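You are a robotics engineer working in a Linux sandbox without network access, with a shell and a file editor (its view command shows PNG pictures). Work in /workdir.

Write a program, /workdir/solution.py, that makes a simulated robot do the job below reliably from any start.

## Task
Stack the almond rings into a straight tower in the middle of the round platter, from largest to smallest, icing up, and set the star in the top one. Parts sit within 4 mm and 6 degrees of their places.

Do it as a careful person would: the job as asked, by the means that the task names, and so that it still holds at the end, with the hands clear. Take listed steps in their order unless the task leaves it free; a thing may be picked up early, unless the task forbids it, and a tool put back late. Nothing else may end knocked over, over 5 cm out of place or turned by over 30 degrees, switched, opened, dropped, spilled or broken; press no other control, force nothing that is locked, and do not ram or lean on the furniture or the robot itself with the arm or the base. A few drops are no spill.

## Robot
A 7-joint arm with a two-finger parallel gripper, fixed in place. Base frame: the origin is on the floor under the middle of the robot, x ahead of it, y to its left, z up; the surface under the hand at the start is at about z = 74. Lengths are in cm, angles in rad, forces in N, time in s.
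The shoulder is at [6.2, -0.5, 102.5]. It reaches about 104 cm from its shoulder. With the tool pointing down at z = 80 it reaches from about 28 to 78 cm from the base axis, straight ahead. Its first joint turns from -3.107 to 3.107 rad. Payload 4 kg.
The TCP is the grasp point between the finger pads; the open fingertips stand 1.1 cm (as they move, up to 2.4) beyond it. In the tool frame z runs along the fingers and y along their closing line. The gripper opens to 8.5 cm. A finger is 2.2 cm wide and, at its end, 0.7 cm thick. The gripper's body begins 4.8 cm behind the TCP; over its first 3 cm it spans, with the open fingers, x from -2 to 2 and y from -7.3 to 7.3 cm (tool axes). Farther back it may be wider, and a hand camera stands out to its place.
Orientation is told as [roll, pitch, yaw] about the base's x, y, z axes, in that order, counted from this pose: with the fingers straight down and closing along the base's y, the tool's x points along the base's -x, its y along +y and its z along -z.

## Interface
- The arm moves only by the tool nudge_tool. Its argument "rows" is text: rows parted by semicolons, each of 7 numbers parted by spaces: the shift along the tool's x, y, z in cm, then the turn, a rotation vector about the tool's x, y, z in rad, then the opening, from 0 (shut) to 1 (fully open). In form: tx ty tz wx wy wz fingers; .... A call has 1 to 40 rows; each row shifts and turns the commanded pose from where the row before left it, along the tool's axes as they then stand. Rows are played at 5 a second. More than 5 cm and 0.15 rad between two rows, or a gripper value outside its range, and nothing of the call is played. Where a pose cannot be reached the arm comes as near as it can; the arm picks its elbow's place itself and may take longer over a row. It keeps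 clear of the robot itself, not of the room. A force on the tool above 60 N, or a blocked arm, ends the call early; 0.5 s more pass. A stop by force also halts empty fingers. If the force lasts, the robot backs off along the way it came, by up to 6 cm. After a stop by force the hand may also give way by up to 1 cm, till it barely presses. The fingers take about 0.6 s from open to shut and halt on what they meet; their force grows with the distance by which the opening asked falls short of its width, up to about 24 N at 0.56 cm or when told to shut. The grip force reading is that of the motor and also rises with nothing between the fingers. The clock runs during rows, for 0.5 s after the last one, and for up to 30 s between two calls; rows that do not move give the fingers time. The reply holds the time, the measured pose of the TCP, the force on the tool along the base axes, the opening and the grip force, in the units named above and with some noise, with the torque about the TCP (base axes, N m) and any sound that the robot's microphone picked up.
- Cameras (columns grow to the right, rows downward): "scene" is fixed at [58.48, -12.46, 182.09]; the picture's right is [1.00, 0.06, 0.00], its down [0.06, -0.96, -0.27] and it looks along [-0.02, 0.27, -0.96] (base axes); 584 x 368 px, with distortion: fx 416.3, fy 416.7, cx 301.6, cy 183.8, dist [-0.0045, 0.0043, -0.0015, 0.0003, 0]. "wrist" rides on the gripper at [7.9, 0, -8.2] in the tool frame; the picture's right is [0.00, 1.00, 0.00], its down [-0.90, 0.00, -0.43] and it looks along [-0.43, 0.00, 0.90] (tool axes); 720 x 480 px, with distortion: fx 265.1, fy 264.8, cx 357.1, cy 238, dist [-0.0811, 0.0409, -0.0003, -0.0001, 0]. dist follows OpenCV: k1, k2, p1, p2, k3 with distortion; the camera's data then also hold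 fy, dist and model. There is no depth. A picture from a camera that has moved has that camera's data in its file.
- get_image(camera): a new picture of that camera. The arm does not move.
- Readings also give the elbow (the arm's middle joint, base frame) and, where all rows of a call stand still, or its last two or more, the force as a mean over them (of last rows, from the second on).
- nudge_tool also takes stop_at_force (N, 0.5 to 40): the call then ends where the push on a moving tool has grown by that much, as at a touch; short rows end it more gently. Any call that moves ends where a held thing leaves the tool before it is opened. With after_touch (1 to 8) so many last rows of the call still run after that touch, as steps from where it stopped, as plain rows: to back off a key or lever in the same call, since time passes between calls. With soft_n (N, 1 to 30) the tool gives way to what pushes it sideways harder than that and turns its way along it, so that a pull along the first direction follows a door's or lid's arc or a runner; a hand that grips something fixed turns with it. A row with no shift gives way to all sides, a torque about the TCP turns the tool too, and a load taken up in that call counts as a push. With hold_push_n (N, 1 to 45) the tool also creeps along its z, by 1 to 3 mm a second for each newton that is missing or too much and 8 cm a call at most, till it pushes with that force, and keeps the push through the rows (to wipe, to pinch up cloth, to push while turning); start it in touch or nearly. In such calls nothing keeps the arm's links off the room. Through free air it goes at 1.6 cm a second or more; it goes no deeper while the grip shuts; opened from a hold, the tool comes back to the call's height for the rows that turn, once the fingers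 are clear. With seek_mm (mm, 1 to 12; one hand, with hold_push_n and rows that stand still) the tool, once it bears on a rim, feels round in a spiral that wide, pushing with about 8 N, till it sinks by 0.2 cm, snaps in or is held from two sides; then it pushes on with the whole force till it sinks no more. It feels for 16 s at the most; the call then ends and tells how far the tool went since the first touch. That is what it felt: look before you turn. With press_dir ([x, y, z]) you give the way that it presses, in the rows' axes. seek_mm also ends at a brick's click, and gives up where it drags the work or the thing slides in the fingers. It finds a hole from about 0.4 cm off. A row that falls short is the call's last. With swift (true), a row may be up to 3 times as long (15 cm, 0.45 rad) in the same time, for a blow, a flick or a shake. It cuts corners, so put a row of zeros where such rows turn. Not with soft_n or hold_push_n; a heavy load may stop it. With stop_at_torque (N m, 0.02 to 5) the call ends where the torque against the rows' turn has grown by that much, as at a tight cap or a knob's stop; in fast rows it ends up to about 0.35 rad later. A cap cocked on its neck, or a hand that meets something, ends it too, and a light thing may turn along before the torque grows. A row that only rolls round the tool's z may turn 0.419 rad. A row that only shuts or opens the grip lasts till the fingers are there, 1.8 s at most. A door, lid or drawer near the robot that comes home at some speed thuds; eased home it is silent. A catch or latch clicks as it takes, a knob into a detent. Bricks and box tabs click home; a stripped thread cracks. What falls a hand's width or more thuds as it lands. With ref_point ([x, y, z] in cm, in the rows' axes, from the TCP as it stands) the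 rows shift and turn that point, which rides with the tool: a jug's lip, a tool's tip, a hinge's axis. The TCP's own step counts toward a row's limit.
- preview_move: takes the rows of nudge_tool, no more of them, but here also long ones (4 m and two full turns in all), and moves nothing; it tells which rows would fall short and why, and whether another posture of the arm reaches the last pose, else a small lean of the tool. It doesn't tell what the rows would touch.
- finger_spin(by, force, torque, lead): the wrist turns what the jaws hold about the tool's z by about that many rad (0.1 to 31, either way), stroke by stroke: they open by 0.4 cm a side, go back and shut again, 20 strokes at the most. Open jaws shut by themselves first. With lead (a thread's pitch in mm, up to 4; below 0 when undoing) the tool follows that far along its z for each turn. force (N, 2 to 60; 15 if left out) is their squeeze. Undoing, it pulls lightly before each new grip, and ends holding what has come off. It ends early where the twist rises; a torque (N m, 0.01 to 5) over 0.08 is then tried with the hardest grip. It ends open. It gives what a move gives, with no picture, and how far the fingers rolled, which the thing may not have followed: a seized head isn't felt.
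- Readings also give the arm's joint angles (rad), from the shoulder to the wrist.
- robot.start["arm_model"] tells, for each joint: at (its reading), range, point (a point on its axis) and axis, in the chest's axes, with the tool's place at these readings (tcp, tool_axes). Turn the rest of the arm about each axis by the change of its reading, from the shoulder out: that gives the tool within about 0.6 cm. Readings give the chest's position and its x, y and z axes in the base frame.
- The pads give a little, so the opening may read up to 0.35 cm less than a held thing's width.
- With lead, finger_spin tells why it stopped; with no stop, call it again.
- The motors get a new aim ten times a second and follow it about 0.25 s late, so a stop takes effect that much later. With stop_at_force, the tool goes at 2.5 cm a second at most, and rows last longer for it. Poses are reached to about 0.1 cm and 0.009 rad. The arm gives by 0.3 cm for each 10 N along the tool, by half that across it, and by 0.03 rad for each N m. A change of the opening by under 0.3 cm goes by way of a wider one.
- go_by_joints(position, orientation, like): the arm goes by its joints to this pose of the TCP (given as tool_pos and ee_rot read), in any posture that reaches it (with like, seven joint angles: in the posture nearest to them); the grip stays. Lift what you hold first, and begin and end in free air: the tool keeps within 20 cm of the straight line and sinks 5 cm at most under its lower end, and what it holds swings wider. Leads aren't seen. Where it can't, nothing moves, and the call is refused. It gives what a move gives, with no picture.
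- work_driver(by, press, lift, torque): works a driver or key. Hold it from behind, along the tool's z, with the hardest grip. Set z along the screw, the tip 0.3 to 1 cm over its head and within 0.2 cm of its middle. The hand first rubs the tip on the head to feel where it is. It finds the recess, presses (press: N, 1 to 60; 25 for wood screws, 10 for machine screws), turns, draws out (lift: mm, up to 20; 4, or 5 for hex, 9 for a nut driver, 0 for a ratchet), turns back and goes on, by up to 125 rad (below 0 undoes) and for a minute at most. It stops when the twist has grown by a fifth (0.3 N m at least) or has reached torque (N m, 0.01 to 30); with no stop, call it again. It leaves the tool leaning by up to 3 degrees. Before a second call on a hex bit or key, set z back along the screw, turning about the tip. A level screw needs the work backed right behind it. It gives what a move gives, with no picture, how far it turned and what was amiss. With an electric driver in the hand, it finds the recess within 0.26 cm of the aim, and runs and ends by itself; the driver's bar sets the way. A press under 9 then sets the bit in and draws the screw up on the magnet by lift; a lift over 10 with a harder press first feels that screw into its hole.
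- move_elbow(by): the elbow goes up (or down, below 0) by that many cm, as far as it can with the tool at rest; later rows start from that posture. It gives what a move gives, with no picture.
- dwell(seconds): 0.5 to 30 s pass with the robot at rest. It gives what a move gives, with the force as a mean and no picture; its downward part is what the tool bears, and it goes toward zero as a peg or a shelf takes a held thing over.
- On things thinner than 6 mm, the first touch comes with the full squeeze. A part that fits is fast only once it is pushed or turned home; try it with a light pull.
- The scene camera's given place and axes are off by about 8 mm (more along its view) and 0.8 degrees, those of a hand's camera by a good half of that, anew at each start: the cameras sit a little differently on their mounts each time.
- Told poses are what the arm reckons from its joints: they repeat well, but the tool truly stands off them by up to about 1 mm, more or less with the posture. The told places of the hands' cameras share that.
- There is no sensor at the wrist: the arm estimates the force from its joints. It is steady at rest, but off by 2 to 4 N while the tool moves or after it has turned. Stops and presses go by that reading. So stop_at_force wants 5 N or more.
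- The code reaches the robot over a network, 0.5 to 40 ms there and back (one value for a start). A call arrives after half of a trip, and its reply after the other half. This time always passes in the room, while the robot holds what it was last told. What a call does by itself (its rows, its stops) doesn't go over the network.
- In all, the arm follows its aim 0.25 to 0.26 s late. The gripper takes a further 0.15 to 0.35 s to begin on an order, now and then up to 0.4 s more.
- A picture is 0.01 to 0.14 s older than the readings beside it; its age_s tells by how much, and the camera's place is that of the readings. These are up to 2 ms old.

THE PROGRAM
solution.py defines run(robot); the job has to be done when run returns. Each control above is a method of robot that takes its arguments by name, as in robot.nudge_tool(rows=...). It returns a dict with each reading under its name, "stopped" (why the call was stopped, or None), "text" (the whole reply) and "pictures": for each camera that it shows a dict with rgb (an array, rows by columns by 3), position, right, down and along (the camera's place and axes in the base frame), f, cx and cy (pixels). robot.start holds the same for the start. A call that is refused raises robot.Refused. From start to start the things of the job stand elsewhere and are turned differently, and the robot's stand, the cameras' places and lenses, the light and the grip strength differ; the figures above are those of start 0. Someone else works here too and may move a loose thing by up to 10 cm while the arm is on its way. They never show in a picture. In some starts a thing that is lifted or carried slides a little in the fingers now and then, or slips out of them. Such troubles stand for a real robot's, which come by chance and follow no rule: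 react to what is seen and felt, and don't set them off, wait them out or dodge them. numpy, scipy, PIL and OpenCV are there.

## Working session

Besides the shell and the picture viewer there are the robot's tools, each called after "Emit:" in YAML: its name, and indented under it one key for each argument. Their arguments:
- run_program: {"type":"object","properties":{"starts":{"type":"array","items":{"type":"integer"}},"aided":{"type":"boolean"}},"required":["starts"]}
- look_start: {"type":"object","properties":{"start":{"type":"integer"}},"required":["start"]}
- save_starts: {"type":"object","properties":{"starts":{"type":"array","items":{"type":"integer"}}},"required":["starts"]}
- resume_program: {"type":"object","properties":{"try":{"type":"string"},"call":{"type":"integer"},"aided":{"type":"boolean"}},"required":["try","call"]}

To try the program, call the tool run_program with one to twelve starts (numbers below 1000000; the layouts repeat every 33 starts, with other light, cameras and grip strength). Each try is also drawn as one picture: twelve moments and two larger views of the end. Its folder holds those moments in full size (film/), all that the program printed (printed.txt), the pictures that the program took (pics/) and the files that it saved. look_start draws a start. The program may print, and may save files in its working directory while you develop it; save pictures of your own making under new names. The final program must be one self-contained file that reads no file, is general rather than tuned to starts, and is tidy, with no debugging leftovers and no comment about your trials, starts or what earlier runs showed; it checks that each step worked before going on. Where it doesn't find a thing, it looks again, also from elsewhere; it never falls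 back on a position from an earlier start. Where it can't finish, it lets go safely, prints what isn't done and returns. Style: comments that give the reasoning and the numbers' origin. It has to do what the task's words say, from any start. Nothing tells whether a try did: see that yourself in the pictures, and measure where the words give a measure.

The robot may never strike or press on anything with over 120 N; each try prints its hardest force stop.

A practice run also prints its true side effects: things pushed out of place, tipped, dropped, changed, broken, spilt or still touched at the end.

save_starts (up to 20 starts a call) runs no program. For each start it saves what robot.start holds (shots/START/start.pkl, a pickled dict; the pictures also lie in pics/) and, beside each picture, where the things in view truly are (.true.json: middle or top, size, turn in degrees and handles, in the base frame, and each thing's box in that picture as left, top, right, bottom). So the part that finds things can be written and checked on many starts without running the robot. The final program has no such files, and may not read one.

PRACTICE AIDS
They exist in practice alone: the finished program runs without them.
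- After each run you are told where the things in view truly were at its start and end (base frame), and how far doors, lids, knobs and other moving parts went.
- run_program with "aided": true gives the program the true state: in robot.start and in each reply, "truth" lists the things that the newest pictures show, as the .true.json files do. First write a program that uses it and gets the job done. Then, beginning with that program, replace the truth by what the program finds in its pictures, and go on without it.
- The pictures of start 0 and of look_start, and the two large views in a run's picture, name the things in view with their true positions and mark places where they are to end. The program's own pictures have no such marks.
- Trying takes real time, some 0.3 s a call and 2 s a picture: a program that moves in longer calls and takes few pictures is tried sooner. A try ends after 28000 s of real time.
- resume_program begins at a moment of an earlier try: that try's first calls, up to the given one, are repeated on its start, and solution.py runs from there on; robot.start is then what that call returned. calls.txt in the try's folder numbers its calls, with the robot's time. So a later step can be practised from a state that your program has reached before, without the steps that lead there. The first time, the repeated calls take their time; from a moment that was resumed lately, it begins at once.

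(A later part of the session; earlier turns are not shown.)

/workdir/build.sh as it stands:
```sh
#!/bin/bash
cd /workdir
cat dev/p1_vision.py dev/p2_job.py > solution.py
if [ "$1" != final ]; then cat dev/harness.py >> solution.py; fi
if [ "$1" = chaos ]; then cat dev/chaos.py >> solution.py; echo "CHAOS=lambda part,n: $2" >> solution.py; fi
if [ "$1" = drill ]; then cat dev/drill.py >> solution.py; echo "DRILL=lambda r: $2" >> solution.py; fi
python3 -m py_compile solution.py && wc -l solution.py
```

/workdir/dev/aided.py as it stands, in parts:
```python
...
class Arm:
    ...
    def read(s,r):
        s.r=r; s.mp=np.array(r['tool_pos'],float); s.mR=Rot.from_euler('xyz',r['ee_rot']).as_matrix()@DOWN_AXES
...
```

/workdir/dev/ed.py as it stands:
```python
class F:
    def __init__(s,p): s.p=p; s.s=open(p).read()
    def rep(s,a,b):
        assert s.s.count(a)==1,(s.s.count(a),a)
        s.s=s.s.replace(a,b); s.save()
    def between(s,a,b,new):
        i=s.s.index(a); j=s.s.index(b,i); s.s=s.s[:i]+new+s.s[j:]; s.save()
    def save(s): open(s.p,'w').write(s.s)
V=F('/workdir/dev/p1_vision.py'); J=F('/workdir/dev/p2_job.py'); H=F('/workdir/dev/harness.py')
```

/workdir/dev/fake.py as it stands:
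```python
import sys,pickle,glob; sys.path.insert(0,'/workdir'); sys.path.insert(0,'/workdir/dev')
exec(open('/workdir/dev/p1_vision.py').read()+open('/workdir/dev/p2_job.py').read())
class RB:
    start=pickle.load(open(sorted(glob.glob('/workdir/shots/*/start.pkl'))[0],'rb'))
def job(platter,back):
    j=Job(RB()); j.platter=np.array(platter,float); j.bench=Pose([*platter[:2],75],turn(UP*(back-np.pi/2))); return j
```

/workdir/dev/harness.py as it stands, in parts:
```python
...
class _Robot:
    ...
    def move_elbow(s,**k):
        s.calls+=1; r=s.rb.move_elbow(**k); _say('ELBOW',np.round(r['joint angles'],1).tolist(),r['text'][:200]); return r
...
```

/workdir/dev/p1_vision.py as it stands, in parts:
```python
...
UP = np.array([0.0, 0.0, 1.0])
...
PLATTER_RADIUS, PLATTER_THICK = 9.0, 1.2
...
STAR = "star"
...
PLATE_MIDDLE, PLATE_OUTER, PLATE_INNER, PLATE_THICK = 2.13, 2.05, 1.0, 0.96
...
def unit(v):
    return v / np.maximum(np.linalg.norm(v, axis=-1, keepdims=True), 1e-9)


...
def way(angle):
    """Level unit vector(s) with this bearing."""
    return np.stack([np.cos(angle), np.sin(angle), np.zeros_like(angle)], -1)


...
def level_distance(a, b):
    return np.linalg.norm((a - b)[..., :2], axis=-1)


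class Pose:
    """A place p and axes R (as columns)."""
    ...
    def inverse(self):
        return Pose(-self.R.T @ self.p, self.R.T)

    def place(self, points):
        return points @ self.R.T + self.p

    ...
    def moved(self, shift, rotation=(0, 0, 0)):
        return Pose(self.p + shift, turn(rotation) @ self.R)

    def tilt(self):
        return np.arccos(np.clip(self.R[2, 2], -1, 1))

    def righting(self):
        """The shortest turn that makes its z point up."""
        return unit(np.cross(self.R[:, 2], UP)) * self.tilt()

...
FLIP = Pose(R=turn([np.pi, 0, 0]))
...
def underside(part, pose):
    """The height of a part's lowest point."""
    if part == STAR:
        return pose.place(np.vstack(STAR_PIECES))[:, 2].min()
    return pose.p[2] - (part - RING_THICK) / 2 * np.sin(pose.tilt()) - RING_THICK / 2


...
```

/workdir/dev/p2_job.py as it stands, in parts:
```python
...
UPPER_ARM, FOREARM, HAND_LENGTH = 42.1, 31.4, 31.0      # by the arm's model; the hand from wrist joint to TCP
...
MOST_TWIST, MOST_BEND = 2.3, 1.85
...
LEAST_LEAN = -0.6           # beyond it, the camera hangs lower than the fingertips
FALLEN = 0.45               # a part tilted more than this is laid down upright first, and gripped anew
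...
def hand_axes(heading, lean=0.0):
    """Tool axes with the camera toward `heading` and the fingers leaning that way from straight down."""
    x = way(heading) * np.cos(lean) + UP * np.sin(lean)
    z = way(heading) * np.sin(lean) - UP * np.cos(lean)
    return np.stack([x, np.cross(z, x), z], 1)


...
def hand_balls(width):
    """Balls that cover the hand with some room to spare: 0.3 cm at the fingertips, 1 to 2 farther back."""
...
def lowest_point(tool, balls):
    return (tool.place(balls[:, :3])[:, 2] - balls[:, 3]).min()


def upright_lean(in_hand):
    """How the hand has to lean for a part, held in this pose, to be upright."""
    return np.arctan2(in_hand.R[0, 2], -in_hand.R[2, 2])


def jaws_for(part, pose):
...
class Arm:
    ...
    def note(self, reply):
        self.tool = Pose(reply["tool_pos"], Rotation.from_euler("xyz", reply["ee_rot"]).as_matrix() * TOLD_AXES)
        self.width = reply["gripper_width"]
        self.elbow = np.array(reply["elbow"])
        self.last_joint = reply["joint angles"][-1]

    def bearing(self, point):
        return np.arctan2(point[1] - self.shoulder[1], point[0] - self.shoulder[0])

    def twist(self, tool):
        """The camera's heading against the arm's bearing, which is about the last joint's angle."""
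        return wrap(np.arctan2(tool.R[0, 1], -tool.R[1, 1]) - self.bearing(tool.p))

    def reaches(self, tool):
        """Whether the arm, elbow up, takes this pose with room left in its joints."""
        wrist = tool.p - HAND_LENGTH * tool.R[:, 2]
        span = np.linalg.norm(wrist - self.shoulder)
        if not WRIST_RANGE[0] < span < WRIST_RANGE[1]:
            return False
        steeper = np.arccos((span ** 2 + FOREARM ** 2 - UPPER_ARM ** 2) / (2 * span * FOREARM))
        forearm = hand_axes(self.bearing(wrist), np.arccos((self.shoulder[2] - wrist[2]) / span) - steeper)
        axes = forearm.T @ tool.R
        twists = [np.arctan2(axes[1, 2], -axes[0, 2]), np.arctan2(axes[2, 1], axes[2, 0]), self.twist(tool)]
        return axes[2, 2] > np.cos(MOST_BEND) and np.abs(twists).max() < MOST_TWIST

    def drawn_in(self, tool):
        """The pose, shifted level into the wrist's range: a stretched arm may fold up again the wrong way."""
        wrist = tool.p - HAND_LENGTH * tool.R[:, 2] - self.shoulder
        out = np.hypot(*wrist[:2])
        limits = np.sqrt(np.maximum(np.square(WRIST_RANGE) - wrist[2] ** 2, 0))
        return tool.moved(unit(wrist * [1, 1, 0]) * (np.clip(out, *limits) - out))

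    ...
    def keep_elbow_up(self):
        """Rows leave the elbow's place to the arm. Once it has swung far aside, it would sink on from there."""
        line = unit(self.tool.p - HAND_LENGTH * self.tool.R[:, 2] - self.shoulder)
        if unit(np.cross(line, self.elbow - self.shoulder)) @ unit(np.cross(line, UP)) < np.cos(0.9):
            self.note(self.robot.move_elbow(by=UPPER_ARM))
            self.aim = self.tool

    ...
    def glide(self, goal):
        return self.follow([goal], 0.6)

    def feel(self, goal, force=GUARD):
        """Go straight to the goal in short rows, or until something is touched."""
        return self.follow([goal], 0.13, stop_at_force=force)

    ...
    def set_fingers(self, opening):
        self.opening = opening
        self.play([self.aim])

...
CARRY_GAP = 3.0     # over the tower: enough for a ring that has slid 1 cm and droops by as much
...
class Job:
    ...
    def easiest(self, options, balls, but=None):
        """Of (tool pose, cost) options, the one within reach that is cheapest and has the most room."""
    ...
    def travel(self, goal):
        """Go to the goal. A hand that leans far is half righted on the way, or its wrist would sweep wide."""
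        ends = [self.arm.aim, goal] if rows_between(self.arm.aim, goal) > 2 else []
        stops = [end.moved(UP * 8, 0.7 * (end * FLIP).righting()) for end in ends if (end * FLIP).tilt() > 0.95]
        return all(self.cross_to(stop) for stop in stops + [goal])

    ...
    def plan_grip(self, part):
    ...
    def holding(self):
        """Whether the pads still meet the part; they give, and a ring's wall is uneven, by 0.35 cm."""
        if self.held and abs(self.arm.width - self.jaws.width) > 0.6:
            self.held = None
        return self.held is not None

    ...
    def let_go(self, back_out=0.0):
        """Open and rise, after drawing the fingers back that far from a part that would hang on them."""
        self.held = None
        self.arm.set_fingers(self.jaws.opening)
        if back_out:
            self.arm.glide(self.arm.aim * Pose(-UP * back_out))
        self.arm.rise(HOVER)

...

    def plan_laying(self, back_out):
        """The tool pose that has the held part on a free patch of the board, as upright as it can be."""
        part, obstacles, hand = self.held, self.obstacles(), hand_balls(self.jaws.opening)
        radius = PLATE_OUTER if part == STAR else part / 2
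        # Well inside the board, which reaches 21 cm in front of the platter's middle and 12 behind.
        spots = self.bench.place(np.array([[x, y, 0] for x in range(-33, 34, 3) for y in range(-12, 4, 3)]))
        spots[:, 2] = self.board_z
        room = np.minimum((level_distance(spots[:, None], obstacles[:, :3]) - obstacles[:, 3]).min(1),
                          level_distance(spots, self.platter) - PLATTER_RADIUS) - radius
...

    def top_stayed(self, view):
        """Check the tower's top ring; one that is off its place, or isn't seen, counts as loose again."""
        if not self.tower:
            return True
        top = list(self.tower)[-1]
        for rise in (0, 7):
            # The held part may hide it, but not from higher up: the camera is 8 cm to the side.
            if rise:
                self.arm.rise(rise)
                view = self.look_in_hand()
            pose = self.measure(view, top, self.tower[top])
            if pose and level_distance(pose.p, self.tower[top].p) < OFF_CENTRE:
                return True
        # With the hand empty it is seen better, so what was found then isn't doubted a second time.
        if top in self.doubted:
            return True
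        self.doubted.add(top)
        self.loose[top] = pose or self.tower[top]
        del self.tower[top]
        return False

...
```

```bash
cd /workdir && python3 - <<'E'
import sys; sys.path.insert(0,'dev')
from ed import *
J.between('''    def plan_laying(self, back_out):''','''    def top_stayed(self, view):''','''    def plan_laying(self):
        """The tool pose that has the held part on a free patch of the board, as upright as it can be."""
        part, obstacles, hand = self.held, self.obstacles(), hand_balls(self.jaws.opening)
        radius = PLATE_OUTER if part == STAR else part / 2
        # Well inside the board, which reaches 21 cm in front of the platter's middle and 12 behind.
        spots = self.bench.place(np.array([[x, y, 0] for x in range(-33, 34, 3) for y in range(-12, 4, 3)]))
        spots[:, 2] = self.board_z
        room = np.minimum((level_distance(spots[:, None], obstacles[:, :3]) - obstacles[:, 3]).min(1),
                          level_distance(spots, self.platter) - PLATTER_RADIUS) - radius
        costs = level_distance(spots, self.arm.shoulder) / 30 - 2 * np.minimum(room, 3)
        # The hand leans till it is almost level, or to the other side till its camera nears the board.
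        wanted, options = upright_lean(self.in_hand), []
        leans = np.clip(wanted, LEAST_LEAN - 0.35 * (wanted < -1.9), np.arange(1.05, 1.5, 0.1))
        for heading, lean in product(np.arange(36) * np.pi / 18, np.unique(leans)):
            tool = Pose(R=hand_axes(heading, lean))
            pose = tool * self.in_hand
            # A part that stands aslant falls about its foot, and should then lie on the spot.
            middle = pose.R[:, 2] * radius * np.tan(min(pose.tilt(), np.pi / 2) / 2)
            tool = tool.moved(np.r_[(middle - pose.p)[:2], -underside(part, pose)])
            drop = max(-lowest_point(tool, hand), 0)
            # A ring falls the right way from 1.2 rad, or nearly; the star only stands if upright.
            cost = drop + 8 * max(pose.tilt(), 1.2 * (part != STAR and abs(wanted) > 1.9))
            for spot, spot_cost in zip(spots[room > room.max() - 12], costs[room > room.max() - 12]):
                # Should the star fall again, it is best gripped with its top away from the robot.
                outward = pose.R[:, 2] @ way(self.arm.bearing(spot)) * (part == STAR)
                options.append((tool.moved(spot + UP * drop), cost + spot_cost - 2 * outward))
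        return self.easiest(options, hand)

    def put_aside(self):
        """Lay the held part on the board. A ring held upside down is set on edge so as to fall icing up."""
        arm, part, goal = self.arm, self.held, self.plan_laying()
        if not (goal and self.travel(goal.moved(UP * CARRY_GAP))):
            # Wherever the arm is stuck, the part is at least lowered till it touches.
            goal = arm.aim.moved(UP * (self.board_z - underside(part, arm.aim * self.in_hand)))
        if self.holding():
            arm.feel(goal)
            pose = arm.tool * self.in_hand
            self.loose[part] = Pose([*pose.p[:2], self.board_z - underside(part, Pose())])
            arm.set_fingers(self.jaws.opening)
            if part != STAR and pose.tilt() > FALLEN:
                # It tips onto the fingers. They draw back and grow steeper, since it would hang on level ones.
                steeper = arm.aim.moved(0, 0.4 * (arm.aim * FLIP).righting())
                arm.glide(arm.drawn_in(steeper.moved(-0.9 * part * unit(arm.aim.R[:, 2] * [1, 1, 0]))))
        self.let_go()

''')
E
python3 - <<'E'
import sys,time; sys.path.insert(0,'/workdir/dev')
from fake import *
for pl,back in (([57.56,33.29,76.2],0.3),([52,0,76.2],0.1),([45,-15,76.2],-.5)):
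  j=job(pl,back)
  for part,p in ((8.2,[-10,-15]),(13.8,[18,-8]),(5.8,[-25,-5]),(5.0,[-25,-5]),(7.4,[30,-10]),(14.6,[25,3])):
    p=j.bench.place(np.r_[p,.6])
    j.loose={part:Pose(p)*FLIP}; g=j.plan_grip(part); j.jaws=jaws_for(part,j.loose[part]); j.held=part; j.in_hand=g.inverse()*j.loose.pop(part)
    u=upright_lean(j.in_hand); t0=time.time(); t=j.plan_laying()
    if t is None: print(part,u,'NONE'); j.held=None; continue
    q=t*j.in_hand
    print(part,'pick lean %.2f u %.2f lay lean %.2f twist %.2f tilt %.0f under %.2f'%((g*FLIP).tilt(),u,(t*FLIP).tilt(),j.arm.twist(t),np.degrees(q.tilt()),underside(part,q)-75),j.bench.inverse().place(t.p).round(1),'%.1fs'%(time.time()-t0)); j.held=None
E
```

```text
8.2 pick lean 0.70 u 2.44 lay lean 1.25 twist -1.64 tilt 68 under 0.00 [31.3  0.1  3.8] 0.4s
13.8 pick lean 0.70 u -2.44 lay lean 0.95 twist 0.98 tilt 85 under 0.00 [ 28.3 -10.9   7.5] 0.1s
5.8 pick lean 1.00 u -2.14 lay lean 0.95 twist 1.01 tilt 68 under 2.74 [ 21.1 -12.    5.7] 0.1s
5.0 pick lean 1.00 u -2.14 lay lean 0.95 twist 1.00 tilt 68 under 3.02 [ 20.8 -11.8   5.7] 0.1s
7.4 pick lean 0.60 u 2.54 lay lean 1.35 twist -1.59 tilt 68 under 0.00 [33.9 -0.3  3. ] 0.3s
14.6 pick lean 1.00 u -2.14 lay lean 0.95 twist -0.59 tilt 68 under 0.00 [ 26.7 -18.5   7.3] 0.1s
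8.2 pick lean 0.70 u 2.44 lay lean 1.25 twist -1.67 tilt 68 under 0.00 [-34.1   6.2   3.8] 0.7s
13.8 pick lean 0.70 u 2.44 lay lean 1.25 twist 1.70 tilt 68 under 0.00 [27.8  3.4  6.4] 0.9s
5.8 pick lean 0.65 u 2.49 lay lean 1.25 twist 1.60 tilt 71 under 0.00 [32.9  3.1  2.6] 0.8s
5.0 pick lean 0.65 u 2.49 lay lean 1.25 twist 1.60 tilt 71 under 0.00 [33.2  2.8  2.3] 0.8s
7.4 pick lean 0.60 u 2.54 lay lean 1.35 twist 1.58 tilt 68 under 0.00 [32.2  3.5  3. ] 0.7s
14.6 pick lean 1.00 u -2.14 lay lean 0.95 twist 0.14 tilt 68 under 0.00 [-14.  -11.5   7.3] 0.2s
8.2 pick lean 0.70 u 2.44 lay lean 1.25 twist -1.65 tilt 68 under 0.00 [-34.9   2.8   3.8] 0.5s
13.8 pick lean 0.70 u 2.44 lay lean 1.45 twist -0.57 tilt 57 under 0.00 [ 26.8 -14.5   5.4] 0.4s
5.8 pick lean 0.65 u 2.49 lay lean 1.45 twist -0.59 tilt 60 under 2.16 [ 20.7 -12.2   4.2] 0.6s
5.0 pick lean 0.65 u 2.49 lay lean 1.45 twist -0.60 tilt 60 under 2.48 [ 20.4 -12.3   4.2] 0.6s
7.4 pick lean 0.60 u 2.54 lay lean 1.45 twist -0.58 tilt 63 under 1.41 [ 21.6 -11.7   4.2] 0.6s
14.6 pick lean 0.70 u 2.44 lay lean 1.05 twist 1.56 tilt 80 under 0.00 [-40.4  -1.5   7.6] 1.1s
```

```bash
cd /workdir && ./build.sh drill "[8.2,13.8,5.8,11.4,7.4,STAR,STAR]"
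```

```text
1622 solution.py
```

Emit:
run_program:
  starts: [3,37,8]
  aided: true

```text
start 3: the program ran to its end; ended at 145 s after 57 calls; force stops 0; side effects: ring is still touched; picture: runs/014_start3/film.png
truly, at the start (base frame, cm): cake platter middle [57.6, 33.2, 75.6], turned -44.0 degrees; almond ring middle [23.7, 49.2, 75.6], turned -44.0 degrees; almond ring middle [63.4, 10.4, 75.6], turned -7.0 degrees; almond ring middle [86.5, 11.1, 75.6], turned 30.0 degrees; almond ring middle [46.7, 49.3, 75.6], turned 67.0 degrees; almond ring middle [76.7, -2.2, 75.6], turned -149.0 degrees; almond ring middle [35.9, 61.1, 75.6], turned 141.0 degrees; almond ring middle [74.5, 23.3, 75.6], turned 178.0 degrees; almond ring middle [34.9, 37.0, 75.6], turned -145.0 degrees; almond ring middle [43.9, 22.8, 75.6], turned 23.0 degrees; almond ring middle [23.7, 49.2, 75.6], turned -71.0 degrees; almond ring middle [63.4, 10.4, 75.6], turned -34.0 degrees; almond ring middle [86.5, 11.1, 75.6], turned 3.0 degrees; almond ring middle [46.7, 49.3, 75.6], turned 40.0 degrees; star topper middle [51.2, 17.9, 77.6], turned -44.0 degrees; grey work board middle [54.5, 30.0, 74.5], turned -44.0 degrees
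truly, at the end (base frame, cm): cake platter middle [57.6, 33.2, 75.6], turned -44.0 degrees; almond ring middle [23.7, 49.2, 75.6], turned -44.0 degrees; almond ring middle [63.4, 10.4, 75.6], turned -7.0 degrees; almond ring middle [86.5, 11.1, 75.6], turned 30.0 degrees; almond ring middle [46.7, 49.3, 75.6], turned 67.0 degrees; almond ring middle [76.7, -2.2, 75.6], turned -149.0 degrees; almond ring middle [35.9, 61.1, 75.6], turned 141.0 degrees; almond ring middle [74.5, 23.3, 75.6], turned 178.0 degrees; almond ring middle [34.9, 37.0, 75.6], turned -145.0 degrees; almond ring middle [74.4, 13.6, 81.6], turned 148.0 degrees; almond ring middle [23.7, 49.2, 75.6], turned -71.0 degrees; almond ring middle [63.4, 10.4, 75.6], turned -34.0 degrees; almond ring middle [86.5, 11.1, 75.6], turned 3.0 degrees; almond ring middle [46.7, 49.3, 75.6], turned 40.0 degrees; star topper middle [51.2, 17.9, 77.6], turned -44.0 degrees; grey work board middle [54.5, 30.0, 74.5], turned -44.0 degrees
_ARM))
              ~~~~~~~~~~~~~~~~~~~~~^^^^^^^^^^^^^^
  File "solution.py", line 1570, in move_elbow
    s.calls+=1; r=s.rb.move_elbow(**k); _say('ELBOW',np.round(r['joint angles'],1).tolist(),r['text'][:200]); return r
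                  ~~~~~~~~~~~~~~~^^^^^
           ~~~~~~~~~~~~^^
Refused: 42.1 is not a number from -40 to 40

[]

start 37: the program ran to its end; ended at 451 s after 167 calls; force stops 0; side effects: none; picture: runs/014_start37/film.png
truly, at the start (base frame, cm): cake platter middle [49.7, -22.0, 75.6], turned -91.0 degrees; almond ring middle [38.2, 13.7, 75.6], turned -91.0 degrees; almond ring middle [36.9, -41.8, 75.6], turned -54.0 degrees; almond ring middle [53.1, -58.3, 75.6], turned -17.0 degrees; almond ring middle [54.0, -3.1, 75.6], turned 20.0 degrees; almond ring middle [36.1, -58.3, 75.6], turned 57.0 degrees; almond ring middle [55.2, 12.9, 75.6], turned 94.0 degrees; almond ring middle [53.9, -41.1, 75.6], turned 131.0 degrees; almond ring middle [37.0, -2.8, 75.6], turned 168.0 degrees; almond ring middle [33.8, -15.8, 75.6], turned -155.0 degrees; almond ring middle [38.2, 13.7, 75.6], turned -118.0 degrees; almond ring middle [36.9, -41.8, 75.6], turned -81.0 degrees; almond ring middle [53.1, -58.3, 75.6], turned -44.0 degrees; almond ring middle [54.0, -3.1, 75.6], turned -7.0 degrees; star topper middle [31.1, -26.0, 77.6], turned 27.0 degrees; grey work board middle [45.2, -22.0, 74.5], turned -91.0 degrees
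truly, at the end (base frame, cm): cake platter middle [49.7, -22.0, 75.6], turned -91.0 degrees; almond ring middle [38.2, 13.7, 75.6], turned -91.0 degrees; almond ring middle [39.8, -11.0, 76.8], turned -61.0 degrees; almond ring middle [53.1, -58.3, 75.6], turned -17.0 degrees; almond ring middle [54.0, -3.1, 75.6], turned 20.0 degrees; almond ring middle [55.2, 12.9, 75.6], turned 94.0 degrees; almond ring middle [53.9, -41.1, 75.6], turned 131.0 degrees; almond ring middle [37.0, -2.8, 75.6], turned 168.0 degrees; almond ring middle [38.2, 13.7, 75.6], turned -118.0 degrees; almond ring middle [40.8, -33.4, 75.6], turned -88.0 degrees; almond ring middle [54.0, -3.1, 75.6], turned -7.0 degrees; star topper middle [31.1, -26.0, 77.6], turned 27.0 degrees; ring cake leaflet middle [76.4, -13.3, 87.3], turned -84.0 degrees; grey work board middle [45.2, -22.0, 74.5], turned -91.0 degrees
_ARM))
              ~~~~~~~~~~~~~~~~~~~~~^^^^^^^^^^^^^^
  File "solution.py", line 1570, in move_elbow
    s.calls+=1; r=s.rb.move_elbow(**k); _say('ELBOW',np.round(r['joint angles'],1).tolist(),r['text'][:200]); return r
                  ~~~~~~~~~~~~~~~^^^^^
           ~~~~~~~~~~~~^^
Refused: 42.1 is not a number from -40 to 40

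[(8.2, 180, 2, 0), (13.8, 171, 1, 0)]

start 8: the program ran to its end; ended at 99 s after 43 calls; force stops 0; side effects: none; picture: runs/014_start8/film.png
truly, at the start (base frame, cm): cake platter middle [54.9, -7.2, 75.6], turned -90.0 degrees; almond ring middle [42.8, 28.3, 75.6], turned -90.0 degrees; almond ring middle [42.5, -27.2, 75.6], turned -53.0 degrees; almond ring middle [59.0, -43.3, 75.6], turned -16.0 degrees; almond ring middle [58.8, 11.9, 75.6], turned 21.0 degrees; almond ring middle [42.0, -43.7, 75.6], turned 58.0 degrees; almond ring middle [63.8, 26.5, 75.6], turned 90.0 degrees; almond ring middle [59.5, -26.1, 75.6], turned 132.0 degrees; almond ring middle [41.8, 11.8, 75.6], turned 169.0 degrees; almond ring middle [38.9, -1.2, 75.6], turned -154.0 degrees; almond ring middle [42.8, 28.3, 75.6], turned -117.0 degrees; almond ring middle [42.5, -27.2, 75.6], turned -80.0 degrees; almond ring middle [59.0, -43.3, 75.6], turned -43.0 degrees; almond ring middle [58.8, 11.9, 75.6], turned -6.0 degrees; star topper middle [32.4, -14.1, 76.6], turned -1.0 degrees; grey work board middle [50.4, -7.2, 74.5], turned -90.0 degrees
truly, at the end (base frame, cm): cake platter middle [54.9, -7.2, 75.6], turned -90.0 degrees; almond ring middle [42.8, 28.3, 75.6], turned -90.0 degrees; almond ring middle [42.5, -27.2, 75.6], turned -53.0 degrees; almond ring middle [59.0, -43.3, 75.6], turned -16.0 degrees; almond ring middle [58.8, 11.9, 75.6], turned 21.0 degrees; almond ring middle [42.0, -43.7, 75.6], turned 58.0 degrees; almond ring middle [63.8, 26.5, 75.6], turned 90.0 degrees; almond ring middle [59.5, -26.1, 75.6], turned 132.0 degrees; almond ring middle [41.8, 11.8, 75.6], turned 169.0 degrees; almond ring middle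 [54.2, -33.6, 75.6], turned -135.0 degrees; almond ring middle [42.8, 28.3, 75.6], turned -117.0 degrees; almond ring middle [42.5, -27.2, 75.6], turned -80.0 degrees; almond ring middle [59.0, -43.3, 75.6], turned -43.0 degrees; star topper middle [32.4, -14.1, 76.6], turned -1.0 degrees; grey work board middle [50.4, -7.2, 74.5], turned -90.0 degrees; ring cake leaflet middle [78.3, -1.8, 87.3], turned -90.0 degrees
_ARM))
              ~~~~~~~~~~~~~~~~~~~~~^^^^^^^^^^^^^^
  File "solution.py", line 1570, in move_elbow
    s.calls+=1; r=s.rb.move_elbow(**k); _say('ELBOW',np.round(r['joint angles'],1).tolist(),r['text'][:200]); return r
                  ~~~~~~~~~~~~~~~^^^^^
           ~~~~~~~~~~~~^^
Refused: 42.1 is not a number from -40 to 40

[]
```

```bash
cd /workdir && python3 - <<'E'
import sys; sys.path.insert(0,'dev')
from ed import *
J.rep("self.note(self.robot.move_elbow(by=UPPER_ARM))","self.note(self.robot.move_elbow(by=40))     # the most that may be asked")
E
for s in 3 37 8; do echo == $s; grep -n 'TRUE\|plan_laying\|settle\|^ *pick\|STOP' runs/014_start$s/log.txt | cut -c1-150; grep '^ *#' runs/014_start$s/log.txt | tail -3 | cut -c1-140; done
```

```text
== 3
7: #7 rows 17 G t 15.6 [58.24, 33.7, 78.56] e [-0.01, -0.09, 3.07] w 0.0 J [0.6, 1.0, 0.1, 1.1, -0.1, 1.0, 0.0] STOP stopped in row 10: the force on t
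9: #9 rows 12 G t 18.2 [58.23, 33.74, 78.52] e [-0.02, -0.05, 3.03] w 0.0 J [0.6, 1.0, 0.1, 1.1, -0.1, 1.0, 0.0] STOP stopped in row 5: the force on t
45:pick -> True  0.7s
47: plan_laying  -> P(78.69 14.84 78.82 t108.4) lean 1.25 twist -1.08 tilt 71 0.8s
56:TRUE upset 8.2 [74.5, 13.8, 75.6] 180
77: settle_side (V44 V46 V48 V50) 8.20 P(74.46 13.89 75.56 t0.0) -> P(74.46 13.89 75.56 t180.0) ERR [-0.04, 0.09, -0.04] truetilt 180 0.5s
88:pick -> True  0.5s
90: plan_laying  -> P(40.10 31.13 80.62 t125.6) lean 0.95 twist -2.15 tilt 68 0.1s
 #54 rows 8 G t 141.7 [77.16, 11.61, 77.38] e [0.01, 0.05, -0.01] w 2.96 J [-0.6, 1.5, -1.0, 1.0, -0.0, 0.8, 1.6]  
 #55 rows 1  t 142.8 [77.15, 11.62, 77.4] e [-0.01, 0.04, 0.02] w 1.4 J [-0.6, 1.5, -1.0, 1.0, -0.0, 0.8, 1.6]  
 #56 rows 5  t 144.3 [77.13, 11.58, 83.43] e [-0.02, -0.02, 0.04] w 1.4 J [-0.6, 1.4, -1.0, 1.1, -0.0, 0.8, 1.6]  
== 37
7: #7 rows 17 G t 14.9 [49.46, -21.64, 78.62] e [0.02, -0.01, 3.13] w 0.0 J [-0.4, 0.7, 0.0, 1.7, -0.0, 0.7, 0.0] STOP stopped in row 10: the force on
9: #9 rows 12 G t 17.6 [49.39, -21.63, 78.6] e [-0.05, -0.0, 3.11] w 0.0 J [-0.4, 0.7, 0.0, 1.7, -0.0, 0.7, 0.0] STOP stopped in row 6: the force on t
49:pick -> True  0.5s
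51: plan_laying  -> P(43.76 -45.83 79.14 t114.1) lean 1.15 twist 1.75 tilt 74 1.0s
60:TRUE upset 8.2 [45.2, -49.0, 75.6] 180
85: settle_side (V46 V48 V50 V52) 8.20 P(45.24 -49.05 75.63 t0.0) -> P(45.24 -49.05 75.63 t180.0) ERR [0.04, -0.05, 0.03] truetilt 180 0.5s
96:pick -> True  0.5s
98: plan_laying  -> P(36.03 -15.37 80.69 t125.6) lean 0.95 twist 0.11 tilt 68 0.2s
107:TRUE after righting 8.2 [34.4, -11.5, 79.1] 90
142: settle_side (V73 V75 V77 V79) 8.20 P(30.28 -9.75 75.63 t0.0) -> P(30.28 -9.75 75.63 t180.0) ERR [0.08, 0.15, 0.03] truetilt 180 0.3s
152:pick -> True  0.3s
154: plan_laying  -> P(43.68 -45.87 79.15 t114.1) lean 1.15 twist 1.75 tilt 74 0.8s
163:TRUE after righting 8.2 [44.8, -49.3, 75.6] 0
175:TRUE end 8.2 [44.8, -49.3, 75.6] 0
191:pick -> True  0.5s
193: plan_laying  -> P(52.73 -37.28 81.84 t114.1) lean 1.15 twist 1.71 tilt 74 0.7s
202:TRUE upset 13.8 [45.2, -37.3, 76.6] 171
229: settle_side (V119 V121 V123 V125) 13.80 P(45.46 -37.29 76.68 t8.5) -> P(45.46 -37.29 76.68 t171.5) ERR [0.26, 0.01, 0.08] truetilt 171 0.3s
239:pick -> True  0.5s
241: plan_laying  -> P(40.79 -1.12 79.67 t96.9) lean 1.45 twist 0.54 tilt 48 1.0s
244: #133 rows 9 G t 368.9 [40.74, -1.05, 81.0] e [-0.05, 0.07, 1.33] w 1.36 J [-2.1, 2.0, -0.9, 2.5, -0.1, -0.1, 2.5] STOP stopped in row 7: the forc
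250:TRUE after righting 13.8 [39.8, -11.0, 76.8] 0
266:TRUE end 13.8 [39.8, -11.0, 76.8] 0
281:pick -> True  0.3s
283: plan_laying  -> P(40.07 -33.59 80.69 t125.6) lean 0.95 twist 1.64 tilt 71 0.1s
292:TRUE upset 5.8 [40.8, -33.4, 75.6] 180
 #160 rows 5  t 428.6 [43.48, -29.56, 86.68] e [0.02, 0.07, -0.01] w 7.28 J [0.1, 0.8, 0.7, 1.6, 0.1, 1.0, 1.3]  
 #163 rows 15  t 432.8 [43.37, -29.52, 88.62] e [-0.04, -0.06, -0.01] w 7.28 J [-0.3, 0.5, 0.6, 1.8, -0.6, 0.8, 1.3]  
 #165 rows 24  t 450.9 [61.0, -25.46, 87.23] e [-0.01, -0.02, -0.01] w 7.28 J [0.0, 1.0, 1.1, 1.1, -0.9, 1.4, -1.1]  
== 8
7: #7 rows 17 G t 15.7 [55.83, -7.33, 78.56] e [0.07, 0.03, 3.63] w 0.0 J [-0.0, 0.8, 0.2, 1.6, -0.2, 0.7, 0.2] STOP stopped in row 9: the force on th
9: #9 rows 13 G t 18.2 [55.83, -7.35, 78.57] e [0.07, 0.01, 3.64] w 0.0 J [-0.0, 0.8, 0.2, 1.6, -0.2, 0.7, 0.2] STOP stopped in row 6: the force on th
50:pick -> True  0.6s
52: plan_laying  -> P(54.92 -37.37 79.48 t119.8) lean 1.05 twist -1.62 tilt 80 1.0s
61:TRUE upset 8.2 [54.2, -33.6, 75.6] 180
 #38 rows 9  t 96.6 [59.69, -31.77, 79.56] e [0.05, -0.02, 0.06] w 3.0 J [0.0, 1.3, 1.0, 0.8, -0.4, 1.4, -1.7]  
 #39 rows 1  t 97.3 [59.68, -31.77, 79.53] e [0.02, -0.01, -0.0] w 3.0 J [0.0, 1.3, 1.0, 0.8, -0.4, 1.4, -1.7]  
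 #40 rows 5  t 98.8 [59.69, -31.74, 85.49] e [0.02, 0.02, -0.04] w 3.0 J [0.0, 1.3, 1.1, 0.8, -0.4, 1.5, -1.7]  
```

```bash
cd /workdir && python3 - <<'E'
import re,glob,numpy as np
for f in sorted(glob.glob('runs/010_*/log.txt')):
    J=np.array([eval(m) for m in re.findall(r' J (\[[^\]]*\])',open(f).read())])
    print(f[5:17],'J3',J[:,2].min(),J[:,2].max(),'J2',J[:,1].max(),'J4',J[:,3].min(),J[:,3].max(),'J6',J[:,5].min(),J[:,5].max(),'J7',J[:,6].min(),J[:,6].max())
import sys; sys.path.insert(0,'dev')
from ed import *
J.rep('''        steeper = np.arccos((span ** 2 + FOREARM ** 2 - UPPER_ARM ** 2) / (2 * span * FOREARM))
        forearm = hand_axes(self.bearing(wrist), np.arccos((self.shoulder[2] - wrist[2]) / span) - steeper)
        axes = forearm.T @ tool.R
        twists = [np.arctan2(axes[1, 2], -axes[0, 2]), np.arctan2(axes[2, 1], axes[2, 0]), self.twist(tool)]
        return axes[2, 2] > np.cos(MOST_BEND) and np.abs(twists).max() < MOST_TWIST
''','''        forearm_lean = (np.arccos((self.shoulder[2] - wrist[2]) / span)
                        - np.arccos((span ** 2 + FOREARM ** 2 - UPPER_ARM ** 2) / (2 * span * FOREARM)))
        axes = hand_axes(self.bearing(wrist), forearm_lean).T @ tool.R
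        twists = [np.arctan2(axes[1, 2], -axes[0, 2]), np.arctan2(axes[2, 1], axes[2, 0]), self.twist(tool)]
        # A forearm that points back would bring the wrist down beside the robot's own stand.
        return forearm_lean > -0.2 and axes[2, 2] > np.cos(MOST_BEND) and np.abs(twists).max() < MOST_TWIST
''')
E
sed -n '98,108p' runs/014_start37/log.txt | cut -c1-140;  sed -n '241,250p' runs/014_start37/log.txt | cut -c1-200
```

```text
010_start103 J3 -1.2 0.4 J2 1.2 J4 0.5 2.3 J6 0.3 1.5 J7 -1.3 1.3
010_start105 J3 -0.1 0.7 J2 1.2 J4 0.5 1.9 J6 0.6 1.8 J7 -1.3 1.5
010_start106 J3 -0.6 0.2 J2 1.2 J4 0.6 2.0 J6 0.5 1.6 J7 -1.5 1.2
010_start108 J3 -0.2 0.6 J2 1.3 J4 0.5 2.0 J6 0.4 1.7 J7 -1.2 1.6
010_start109 J3 -0.8 0.8 J2 1.2 J4 0.5 2.4 J6 0.3 1.5 J7 -1.0 1.7
010_start110 J3 -0.4 0.5 J2 1.2 J4 0.5 1.9 J6 0.4 1.7 J7 -1.6 1.4
010_start111 J3 -0.3 0.5 J2 1.2 J4 0.5 2.0 J6 0.5 1.8 J7 -1.3 1.6
010_start112 J3 -0.6 0.2 J2 1.3 J4 0.5 2.1 J6 0.1 1.8 J7 -1.5 1.6
010_start113 J3 -0.6 0.2 J2 1.1 J4 0.9 2.2 J6 0.4 1.5 J7 -1.4 1.4
010_start114 J3 -0.5 0.3 J2 1.2 J4 0.6 1.8 J6 0.5 1.7 J7 -1.4 1.6
010_start115 J3 -0.2 0.6 J2 1.2 J4 0.5 2.1 J6 0.5 1.5 J7 -1.2 1.5
010_start116 J3 -0.4 0.4 J2 1.2 J4 0.6 2.1 J6 0.5 1.6 J7 -1.3 1.4
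 plan_laying  -> P(36.03 -15.37 80.69 t125.6) lean 0.95 twist 0.11 tilt 68 0.2s
 #59 rows 9  t 148.1 [45.78, -52.6, 91.43] e [-0.08, -0.02, -0.06] w 1.4 J [-1.1, 1.0, -0.2, 0.8, -0.2, 1.4, 1.6]  
 #60 rows 19  t 152.5 [35.93, -15.39, 83.68] e [-0.1, -0.02, -0.01] w 1.4 J [-0.3, 1.0, 0.3, 1.3, -0.1, 1.7, 0.2]  
 #61 rows 9 G t 154.9 [35.97, -15.38, 80.73] e [-0.06, -0.01, 0.04] w 1.4 J [-0.3, 1.1, 0.2, 1.3, -0.1, 1.7, 0.2]  
 #62 rows 1  t 156.0 [35.97, -15.39, 80.73] e [-0.03, -0.02, 0.02] w 2.95 J [-0.3, 1.1, 0.2, 1.3, -0.1, 1.7, 0.2]  
 #63 rows 9  t 158.4 [42.92, -17.9, 80.74] e [-0.0, 0.0, 0.02] w 2.95 J [-0.3, 0.9, 0.2, 1.3, -0.1, 1.4, 0.2]  
 #64 rows 1  t 159.1 [42.91, -17.9, 80.74] e [-0.01, 0.0, 0.01] w 2.95 J [-0.3, 0.9, 0.2, 1.3, -0.1, 1.4, 0.2]  
 #65 rows 5  t 160.7 [42.93, -17.88, 86.68] e [0.01, 0.02, -0.05] w 2.95 J [-0.3, 0.9, 0.2, 1.3, -0.1, 1.6, 0.2]  
put_aside -> None  0.4s
TRUE after righting 8.2 [34.4, -11.5, 79.1] 90
plan_grip  8.20 -> P(33.98 -14.62 77.64 t180.0) lean 0.00 twist 0.11 up -0.00 0.3s
 plan_laying  -> P(40.79 -1.12 79.67 t96.9) lean 1.45 twist 0.54 tilt 48 1.0s
 #131 rows 37  t 363.0 [40.86, -1.18, 90.83] e [0.07, -0.06, 0.16] w 1.36 J [-0.7, 0.2, -0.5, 2.3, -0.6, 0.4, 1.4]  
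 #132 rows 15  t 366.9 [40.81, -1.14, 82.78] e [0.02, -0.02, 0.11] w 1.36 J [-2.0, 2.0, -0.9, 2.5, -0.2, -0.2, 2.5]  
 #133 rows 9 G t 368.9 [40.74, -1.05, 81.0] e [-0.05, 0.07, 1.33] w 1.36 J [-2.1, 2.0, -0.9, 2.5, -0.1, -0.1, 2.5] STOP stopped in row 7: the force on the tool changed by as much as was aske[2.6, 1.7,
 #134 rows 1  t 370.0 [40.78, -1.11, 81.03] e [0.04, -0.06, 0.03] w 3.04 J [-2.0, 2.0, -0.9, 2.5, -0.2, -0.1, 2.5]  
 #135 rows 12  t 373.0 [31.39, -14.38, 81.09] e [0.12, -0.07, 0.08] w 3.04 J [-2.0, 1.1, -0.9, 2.4, -0.4, 0.2, 2.2]  
 #136 rows 1  t 373.7 [31.4, -14.37, 81.08] e [0.07, -0.02, 0.03] w 3.04 J [-2.0, 1.1, -0.9, 2.4, -0.4, 0.2, 2.2]  
 #137 rows 3  t 374.8 [31.36, -14.41, 84.1] e [-0.01, -0.05, 0.03] w 3.04 J [-2.0, 1.0, -0.9, 2.4, -0.4, 0.3, 2.2]  
put_aside -> None  1.2s
TRUE after righting 13.8 [39.8, -11.0, 76.8] 0
```

```bash
cd /workdir && python3 - <<'E'
import sys; sys.path.insert(0,'dev')
from ed import *
J.rep('''                steeper = arm.aim.moved(0, 0.4 * (arm.aim * FLIP).righting())
''','''                hand = arm.aim * FLIP
                steeper = arm.aim.moved(0, unit(hand.righting()) * max(hand.tilt() - 0.85, 0))
''')
E
./build.sh drill "[STAR,STAR,8.2,13.8,5.8,11.4,7.4]"
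```

```text
1624 solution.py
```

Emit:
run_program:
  starts: [3,37,8]
  aided: true

```text
start 3: the program ran to its end; ended at 438 s after 123 calls; force stops 0; side effects: none; picture: runs/015_start3/film.png
truly, at the start (base frame, cm): cake platter middle [57.6, 33.2, 75.6], turned -44.0 degrees; almond ring middle [23.7, 49.2, 75.6], turned -44.0 degrees; almond ring middle [63.4, 10.4, 75.6], turned -7.0 degrees; almond ring middle [86.5, 11.1, 75.6], turned 30.0 degrees; almond ring middle [46.7, 49.3, 75.6], turned 67.0 degrees; almond ring middle [76.7, -2.2, 75.6], turned -149.0 degrees; almond ring middle [35.9, 61.1, 75.6], turned 141.0 degrees; almond ring middle [74.5, 23.3, 75.6], turned 178.0 degrees; almond ring middle [34.9, 37.0, 75.6], turned -145.0 degrees; almond ring middle [43.9, 22.8, 75.6], turned 23.0 degrees; almond ring middle [23.7, 49.2, 75.6], turned -71.0 degrees; almond ring middle [63.4, 10.4, 75.6], turned -34.0 degrees; almond ring middle [86.5, 11.1, 75.6], turned 3.0 degrees; almond ring middle [46.7, 49.3, 75.6], turned 40.0 degrees; star topper middle [51.2, 17.9, 77.6], turned -44.0 degrees; grey work board middle [54.5, 30.0, 74.5], turned -44.0 degrees
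truly, at the end (base frame, cm): cake platter middle [57.6, 33.2, 75.6], turned -44.0 degrees; almond ring middle [23.7, 49.2, 75.6], turned -44.0 degrees; almond ring middle [63.4, 10.4, 75.6], turned -7.0 degrees; almond ring middle [86.5, 11.1, 75.6], turned 30.0 degrees; almond ring middle [46.7, 49.3, 75.6], turned 67.0 degrees; almond ring middle [76.7, -2.2, 75.6], turned -149.0 degrees; almond ring middle [35.9, 61.1, 75.6], turned 141.0 degrees; almond ring middle [74.5, 23.3, 75.6], turned 178.0 degrees; almond ring middle [34.9, 37.0, 75.6], turned -145.0 degrees; almond ring middle [43.9, 22.8, 75.6], turned 23.0 degrees; almond ring middle [23.7, 49.2, 75.6], turned -71.0 degrees; almond ring middle [63.4, 10.4, 75.6], turned -34.0 degrees; almond ring middle [86.5, 11.1, 75.6], turned 3.0 degrees; almond ring middle [46.7, 49.3, 75.6], turned 40.0 degrees; star topper middle [34.6, 48.9, 76.9], turned 27.0 degrees; grey work board middle [54.5, 30.0, 74.5], turned -44.0 degrees
t call last):
  File "solution.py", line 1621, in run
    t=_truth(j,part,'upset'); n=_recover(j,part); out.append((part,t,n,_truth(j,part,'end')))
                                ~~~~~~~~^^^^^^^^
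  File "solution.py", line 1600, in _recover
    j.attempts[part]=2; j.approach(part); p=j.loose[part]
                        ~~~~~~~~~~^^^^^^
  File "solution.py", line 1302, in approach
    raise Unfinished(f"the hand can't get at {name(part)}")
<run_path>.Unfinished: the hand can't get at the star

[]

start 37: the program ran to its end; ended at 1140 s after 406 calls; force stops 0; side effects: none; picture: runs/015_start37/film.png
truly, at the start (base frame, cm): cake platter middle [49.7, -22.0, 75.6], turned -91.0 degrees; almond ring middle [38.2, 13.7, 75.6], turned -91.0 degrees; almond ring middle [36.9, -41.8, 75.6], turned -54.0 degrees; almond ring middle [53.1, -58.3, 75.6], turned -17.0 degrees; almond ring middle [54.0, -3.1, 75.6], turned 20.0 degrees; almond ring middle [36.1, -58.3, 75.6], turned 57.0 degrees; almond ring middle [55.2, 12.9, 75.6], turned 94.0 degrees; almond ring middle [53.9, -41.1, 75.6], turned 131.0 degrees; almond ring middle [37.0, -2.8, 75.6], turned 168.0 degrees; almond ring middle [33.8, -15.8, 75.6], turned -155.0 degrees; almond ring middle [38.2, 13.7, 75.6], turned -118.0 degrees; almond ring middle [36.9, -41.8, 75.6], turned -81.0 degrees; almond ring middle [53.1, -58.3, 75.6], turned -44.0 degrees; almond ring middle [54.0, -3.1, 75.6], turned -7.0 degrees; star topper middle [31.1, -26.0, 77.6], turned 27.0 degrees; grey work board middle [45.2, -22.0, 74.5], turned -91.0 degrees
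truly, at the end (base frame, cm): cake platter middle [49.7, -22.0, 75.6], turned -91.0 degrees; almond ring middle [38.2, 13.6, 75.6], turned -91.0 degrees; almond ring middle [43.4, -38.5, 76.8], turned 112.0 degrees; almond ring middle [53.1, -58.3, 75.6], turned -17.0 degrees; almond ring middle [54.0, -3.1, 75.6], turned 20.0 degrees; almond ring middle [33.9, -55.2, 75.6], turned 48.0 degrees; almond ring middle [55.2, 12.9, 75.6], turned 94.0 degrees; almond ring middle [37.0, -2.8, 75.6], turned 168.0 degrees; almond ring middle [44.3, -49.9, 75.6], turned -87.0 degrees; almond ring middle [37.7, -15.3, 75.6], turned 25.0 degrees; almond ring middle [36.3, -41.7, 75.6], turned -82.0 degrees; almond ring middle [54.0, -3.1, 75.6], turned -7.0 degrees; star topper middle [43.8, -9.5, 77.6], turned -48.0 degrees; grey work board middle [45.2, -22.0, 74.5], turned -91.0 degrees; ring cake leaflet middle [76.4, -13.3, 87.3], turned -84.0 degrees
[('star', 90, 1, 0), ('star', 88, 2, 0), (8.2, 180, 2, 0), (13.8, 170, 2, 10), (5.8, 180, 1, 0), (11.4, 173, 1, 0), (7.4, 168, 2, 0)]

start 8: the program ran to its end; ended at 2615 s after 732 calls; force stops 0; side effects: none; picture: runs/015_start8/film.png
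truly, at the start (base frame, cm): cake platter middle [54.9, -7.2, 75.6], turned -90.0 degrees; almond ring middle [42.8, 28.3, 75.6], turned -90.0 degrees; almond ring middle [42.5, -27.2, 75.6], turned -53.0 degrees; almond ring middle [59.0, -43.3, 75.6], turned -16.0 degrees; almond ring middle [58.8, 11.9, 75.6], turned 21.0 degrees; almond ring middle [42.0, -43.7, 75.6], turned 58.0 degrees; almond ring middle [63.8, 26.5, 75.6], turned 90.0 degrees; almond ring middle [59.5, -26.1, 75.6], turned 132.0 degrees; almond ring middle [41.8, 11.8, 75.6], turned 169.0 degrees; almond ring middle [38.9, -1.2, 75.6], turned -154.0 degrees; almond ring middle [42.8, 28.3, 75.6], turned -117.0 degrees; almond ring middle [42.5, -27.2, 75.6], turned -80.0 degrees; almond ring middle [59.0, -43.3, 75.6], turned -43.0 degrees; almond ring middle [58.8, 11.9, 75.6], turned -6.0 degrees; star topper middle [32.4, -14.1, 76.6], turned -1.0 degrees; grey work board middle [50.4, -7.2, 74.5], turned -90.0 degrees
truly, at the end (base frame, cm): cake platter middle [54.9, -7.2, 75.6], turned -90.0 degrees; almond ring middle [42.8, 28.3, 75.6], turned -90.0 degrees; almond ring middle [44.8, -16.3, 76.3], turned -132.0 degrees; almond ring middle [59.1, -43.4, 75.6], turned -16.0 degrees; almond ring middle [58.8, 11.9, 75.6], turned 21.0 degrees; almond ring middle [56.2, 23.6, 76.3], turned 123.0 degrees; almond ring middle [63.8, 26.5, 75.6], turned 90.0 degrees; almond ring middle [59.5, -26.1, 75.6], turned 132.0 degrees; almond ring middle [41.8, 11.8, 75.6], turned 169.0 degrees; almond ring middle [49.3, -38.2, 75.6], turned 70.0 degrees; almond ring middle [56.7, -40.9, 76.8], turned 43.0 degrees; almond ring middle [42.5, -27.2, 75.6], turned -80.0 degrees; almond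 ring middle [59.7, -41.8, 75.6], turned -9.0 degrees; almond ring middle [58.8, 11.9, 75.6], turned -6.0 degrees; star topper middle [57.8, -32.3, 77.4], turned 32.0 degrees; grey work board middle [50.4, -7.2, 74.5], turned -90.0 degrees
^^^^^^^^
  File "solution.py", line 1600, in _recover
    j.attempts[part]=2; j.approach(part); p=j.loose[part]
                        ~~~~~~~~~~^^^^^^
  File "solution.py", line 1288, in approach
    self.search(part, last)
    ~~~~~~~~~~~^^^^^^^^^^^^
  File "solution.py", line 1538, in w
    try: r=fn(*a,**k)
           ~~^^^^^^^^
  File "solution.py", line 1180, in search
    raise Unfinished(f"{name(part)} is nowhere to be seen")
<run_path>.Unfinished: the 7.4 cm ring is nowhere to be seen

[('star', 88, 1, 0), ('star', 88, 1, 0), (8.2, 180, 2, 9), (13.8, 180, 1, 6), (5.8, 180, 1, 0), (11.4, 173, 1, 7)]
```

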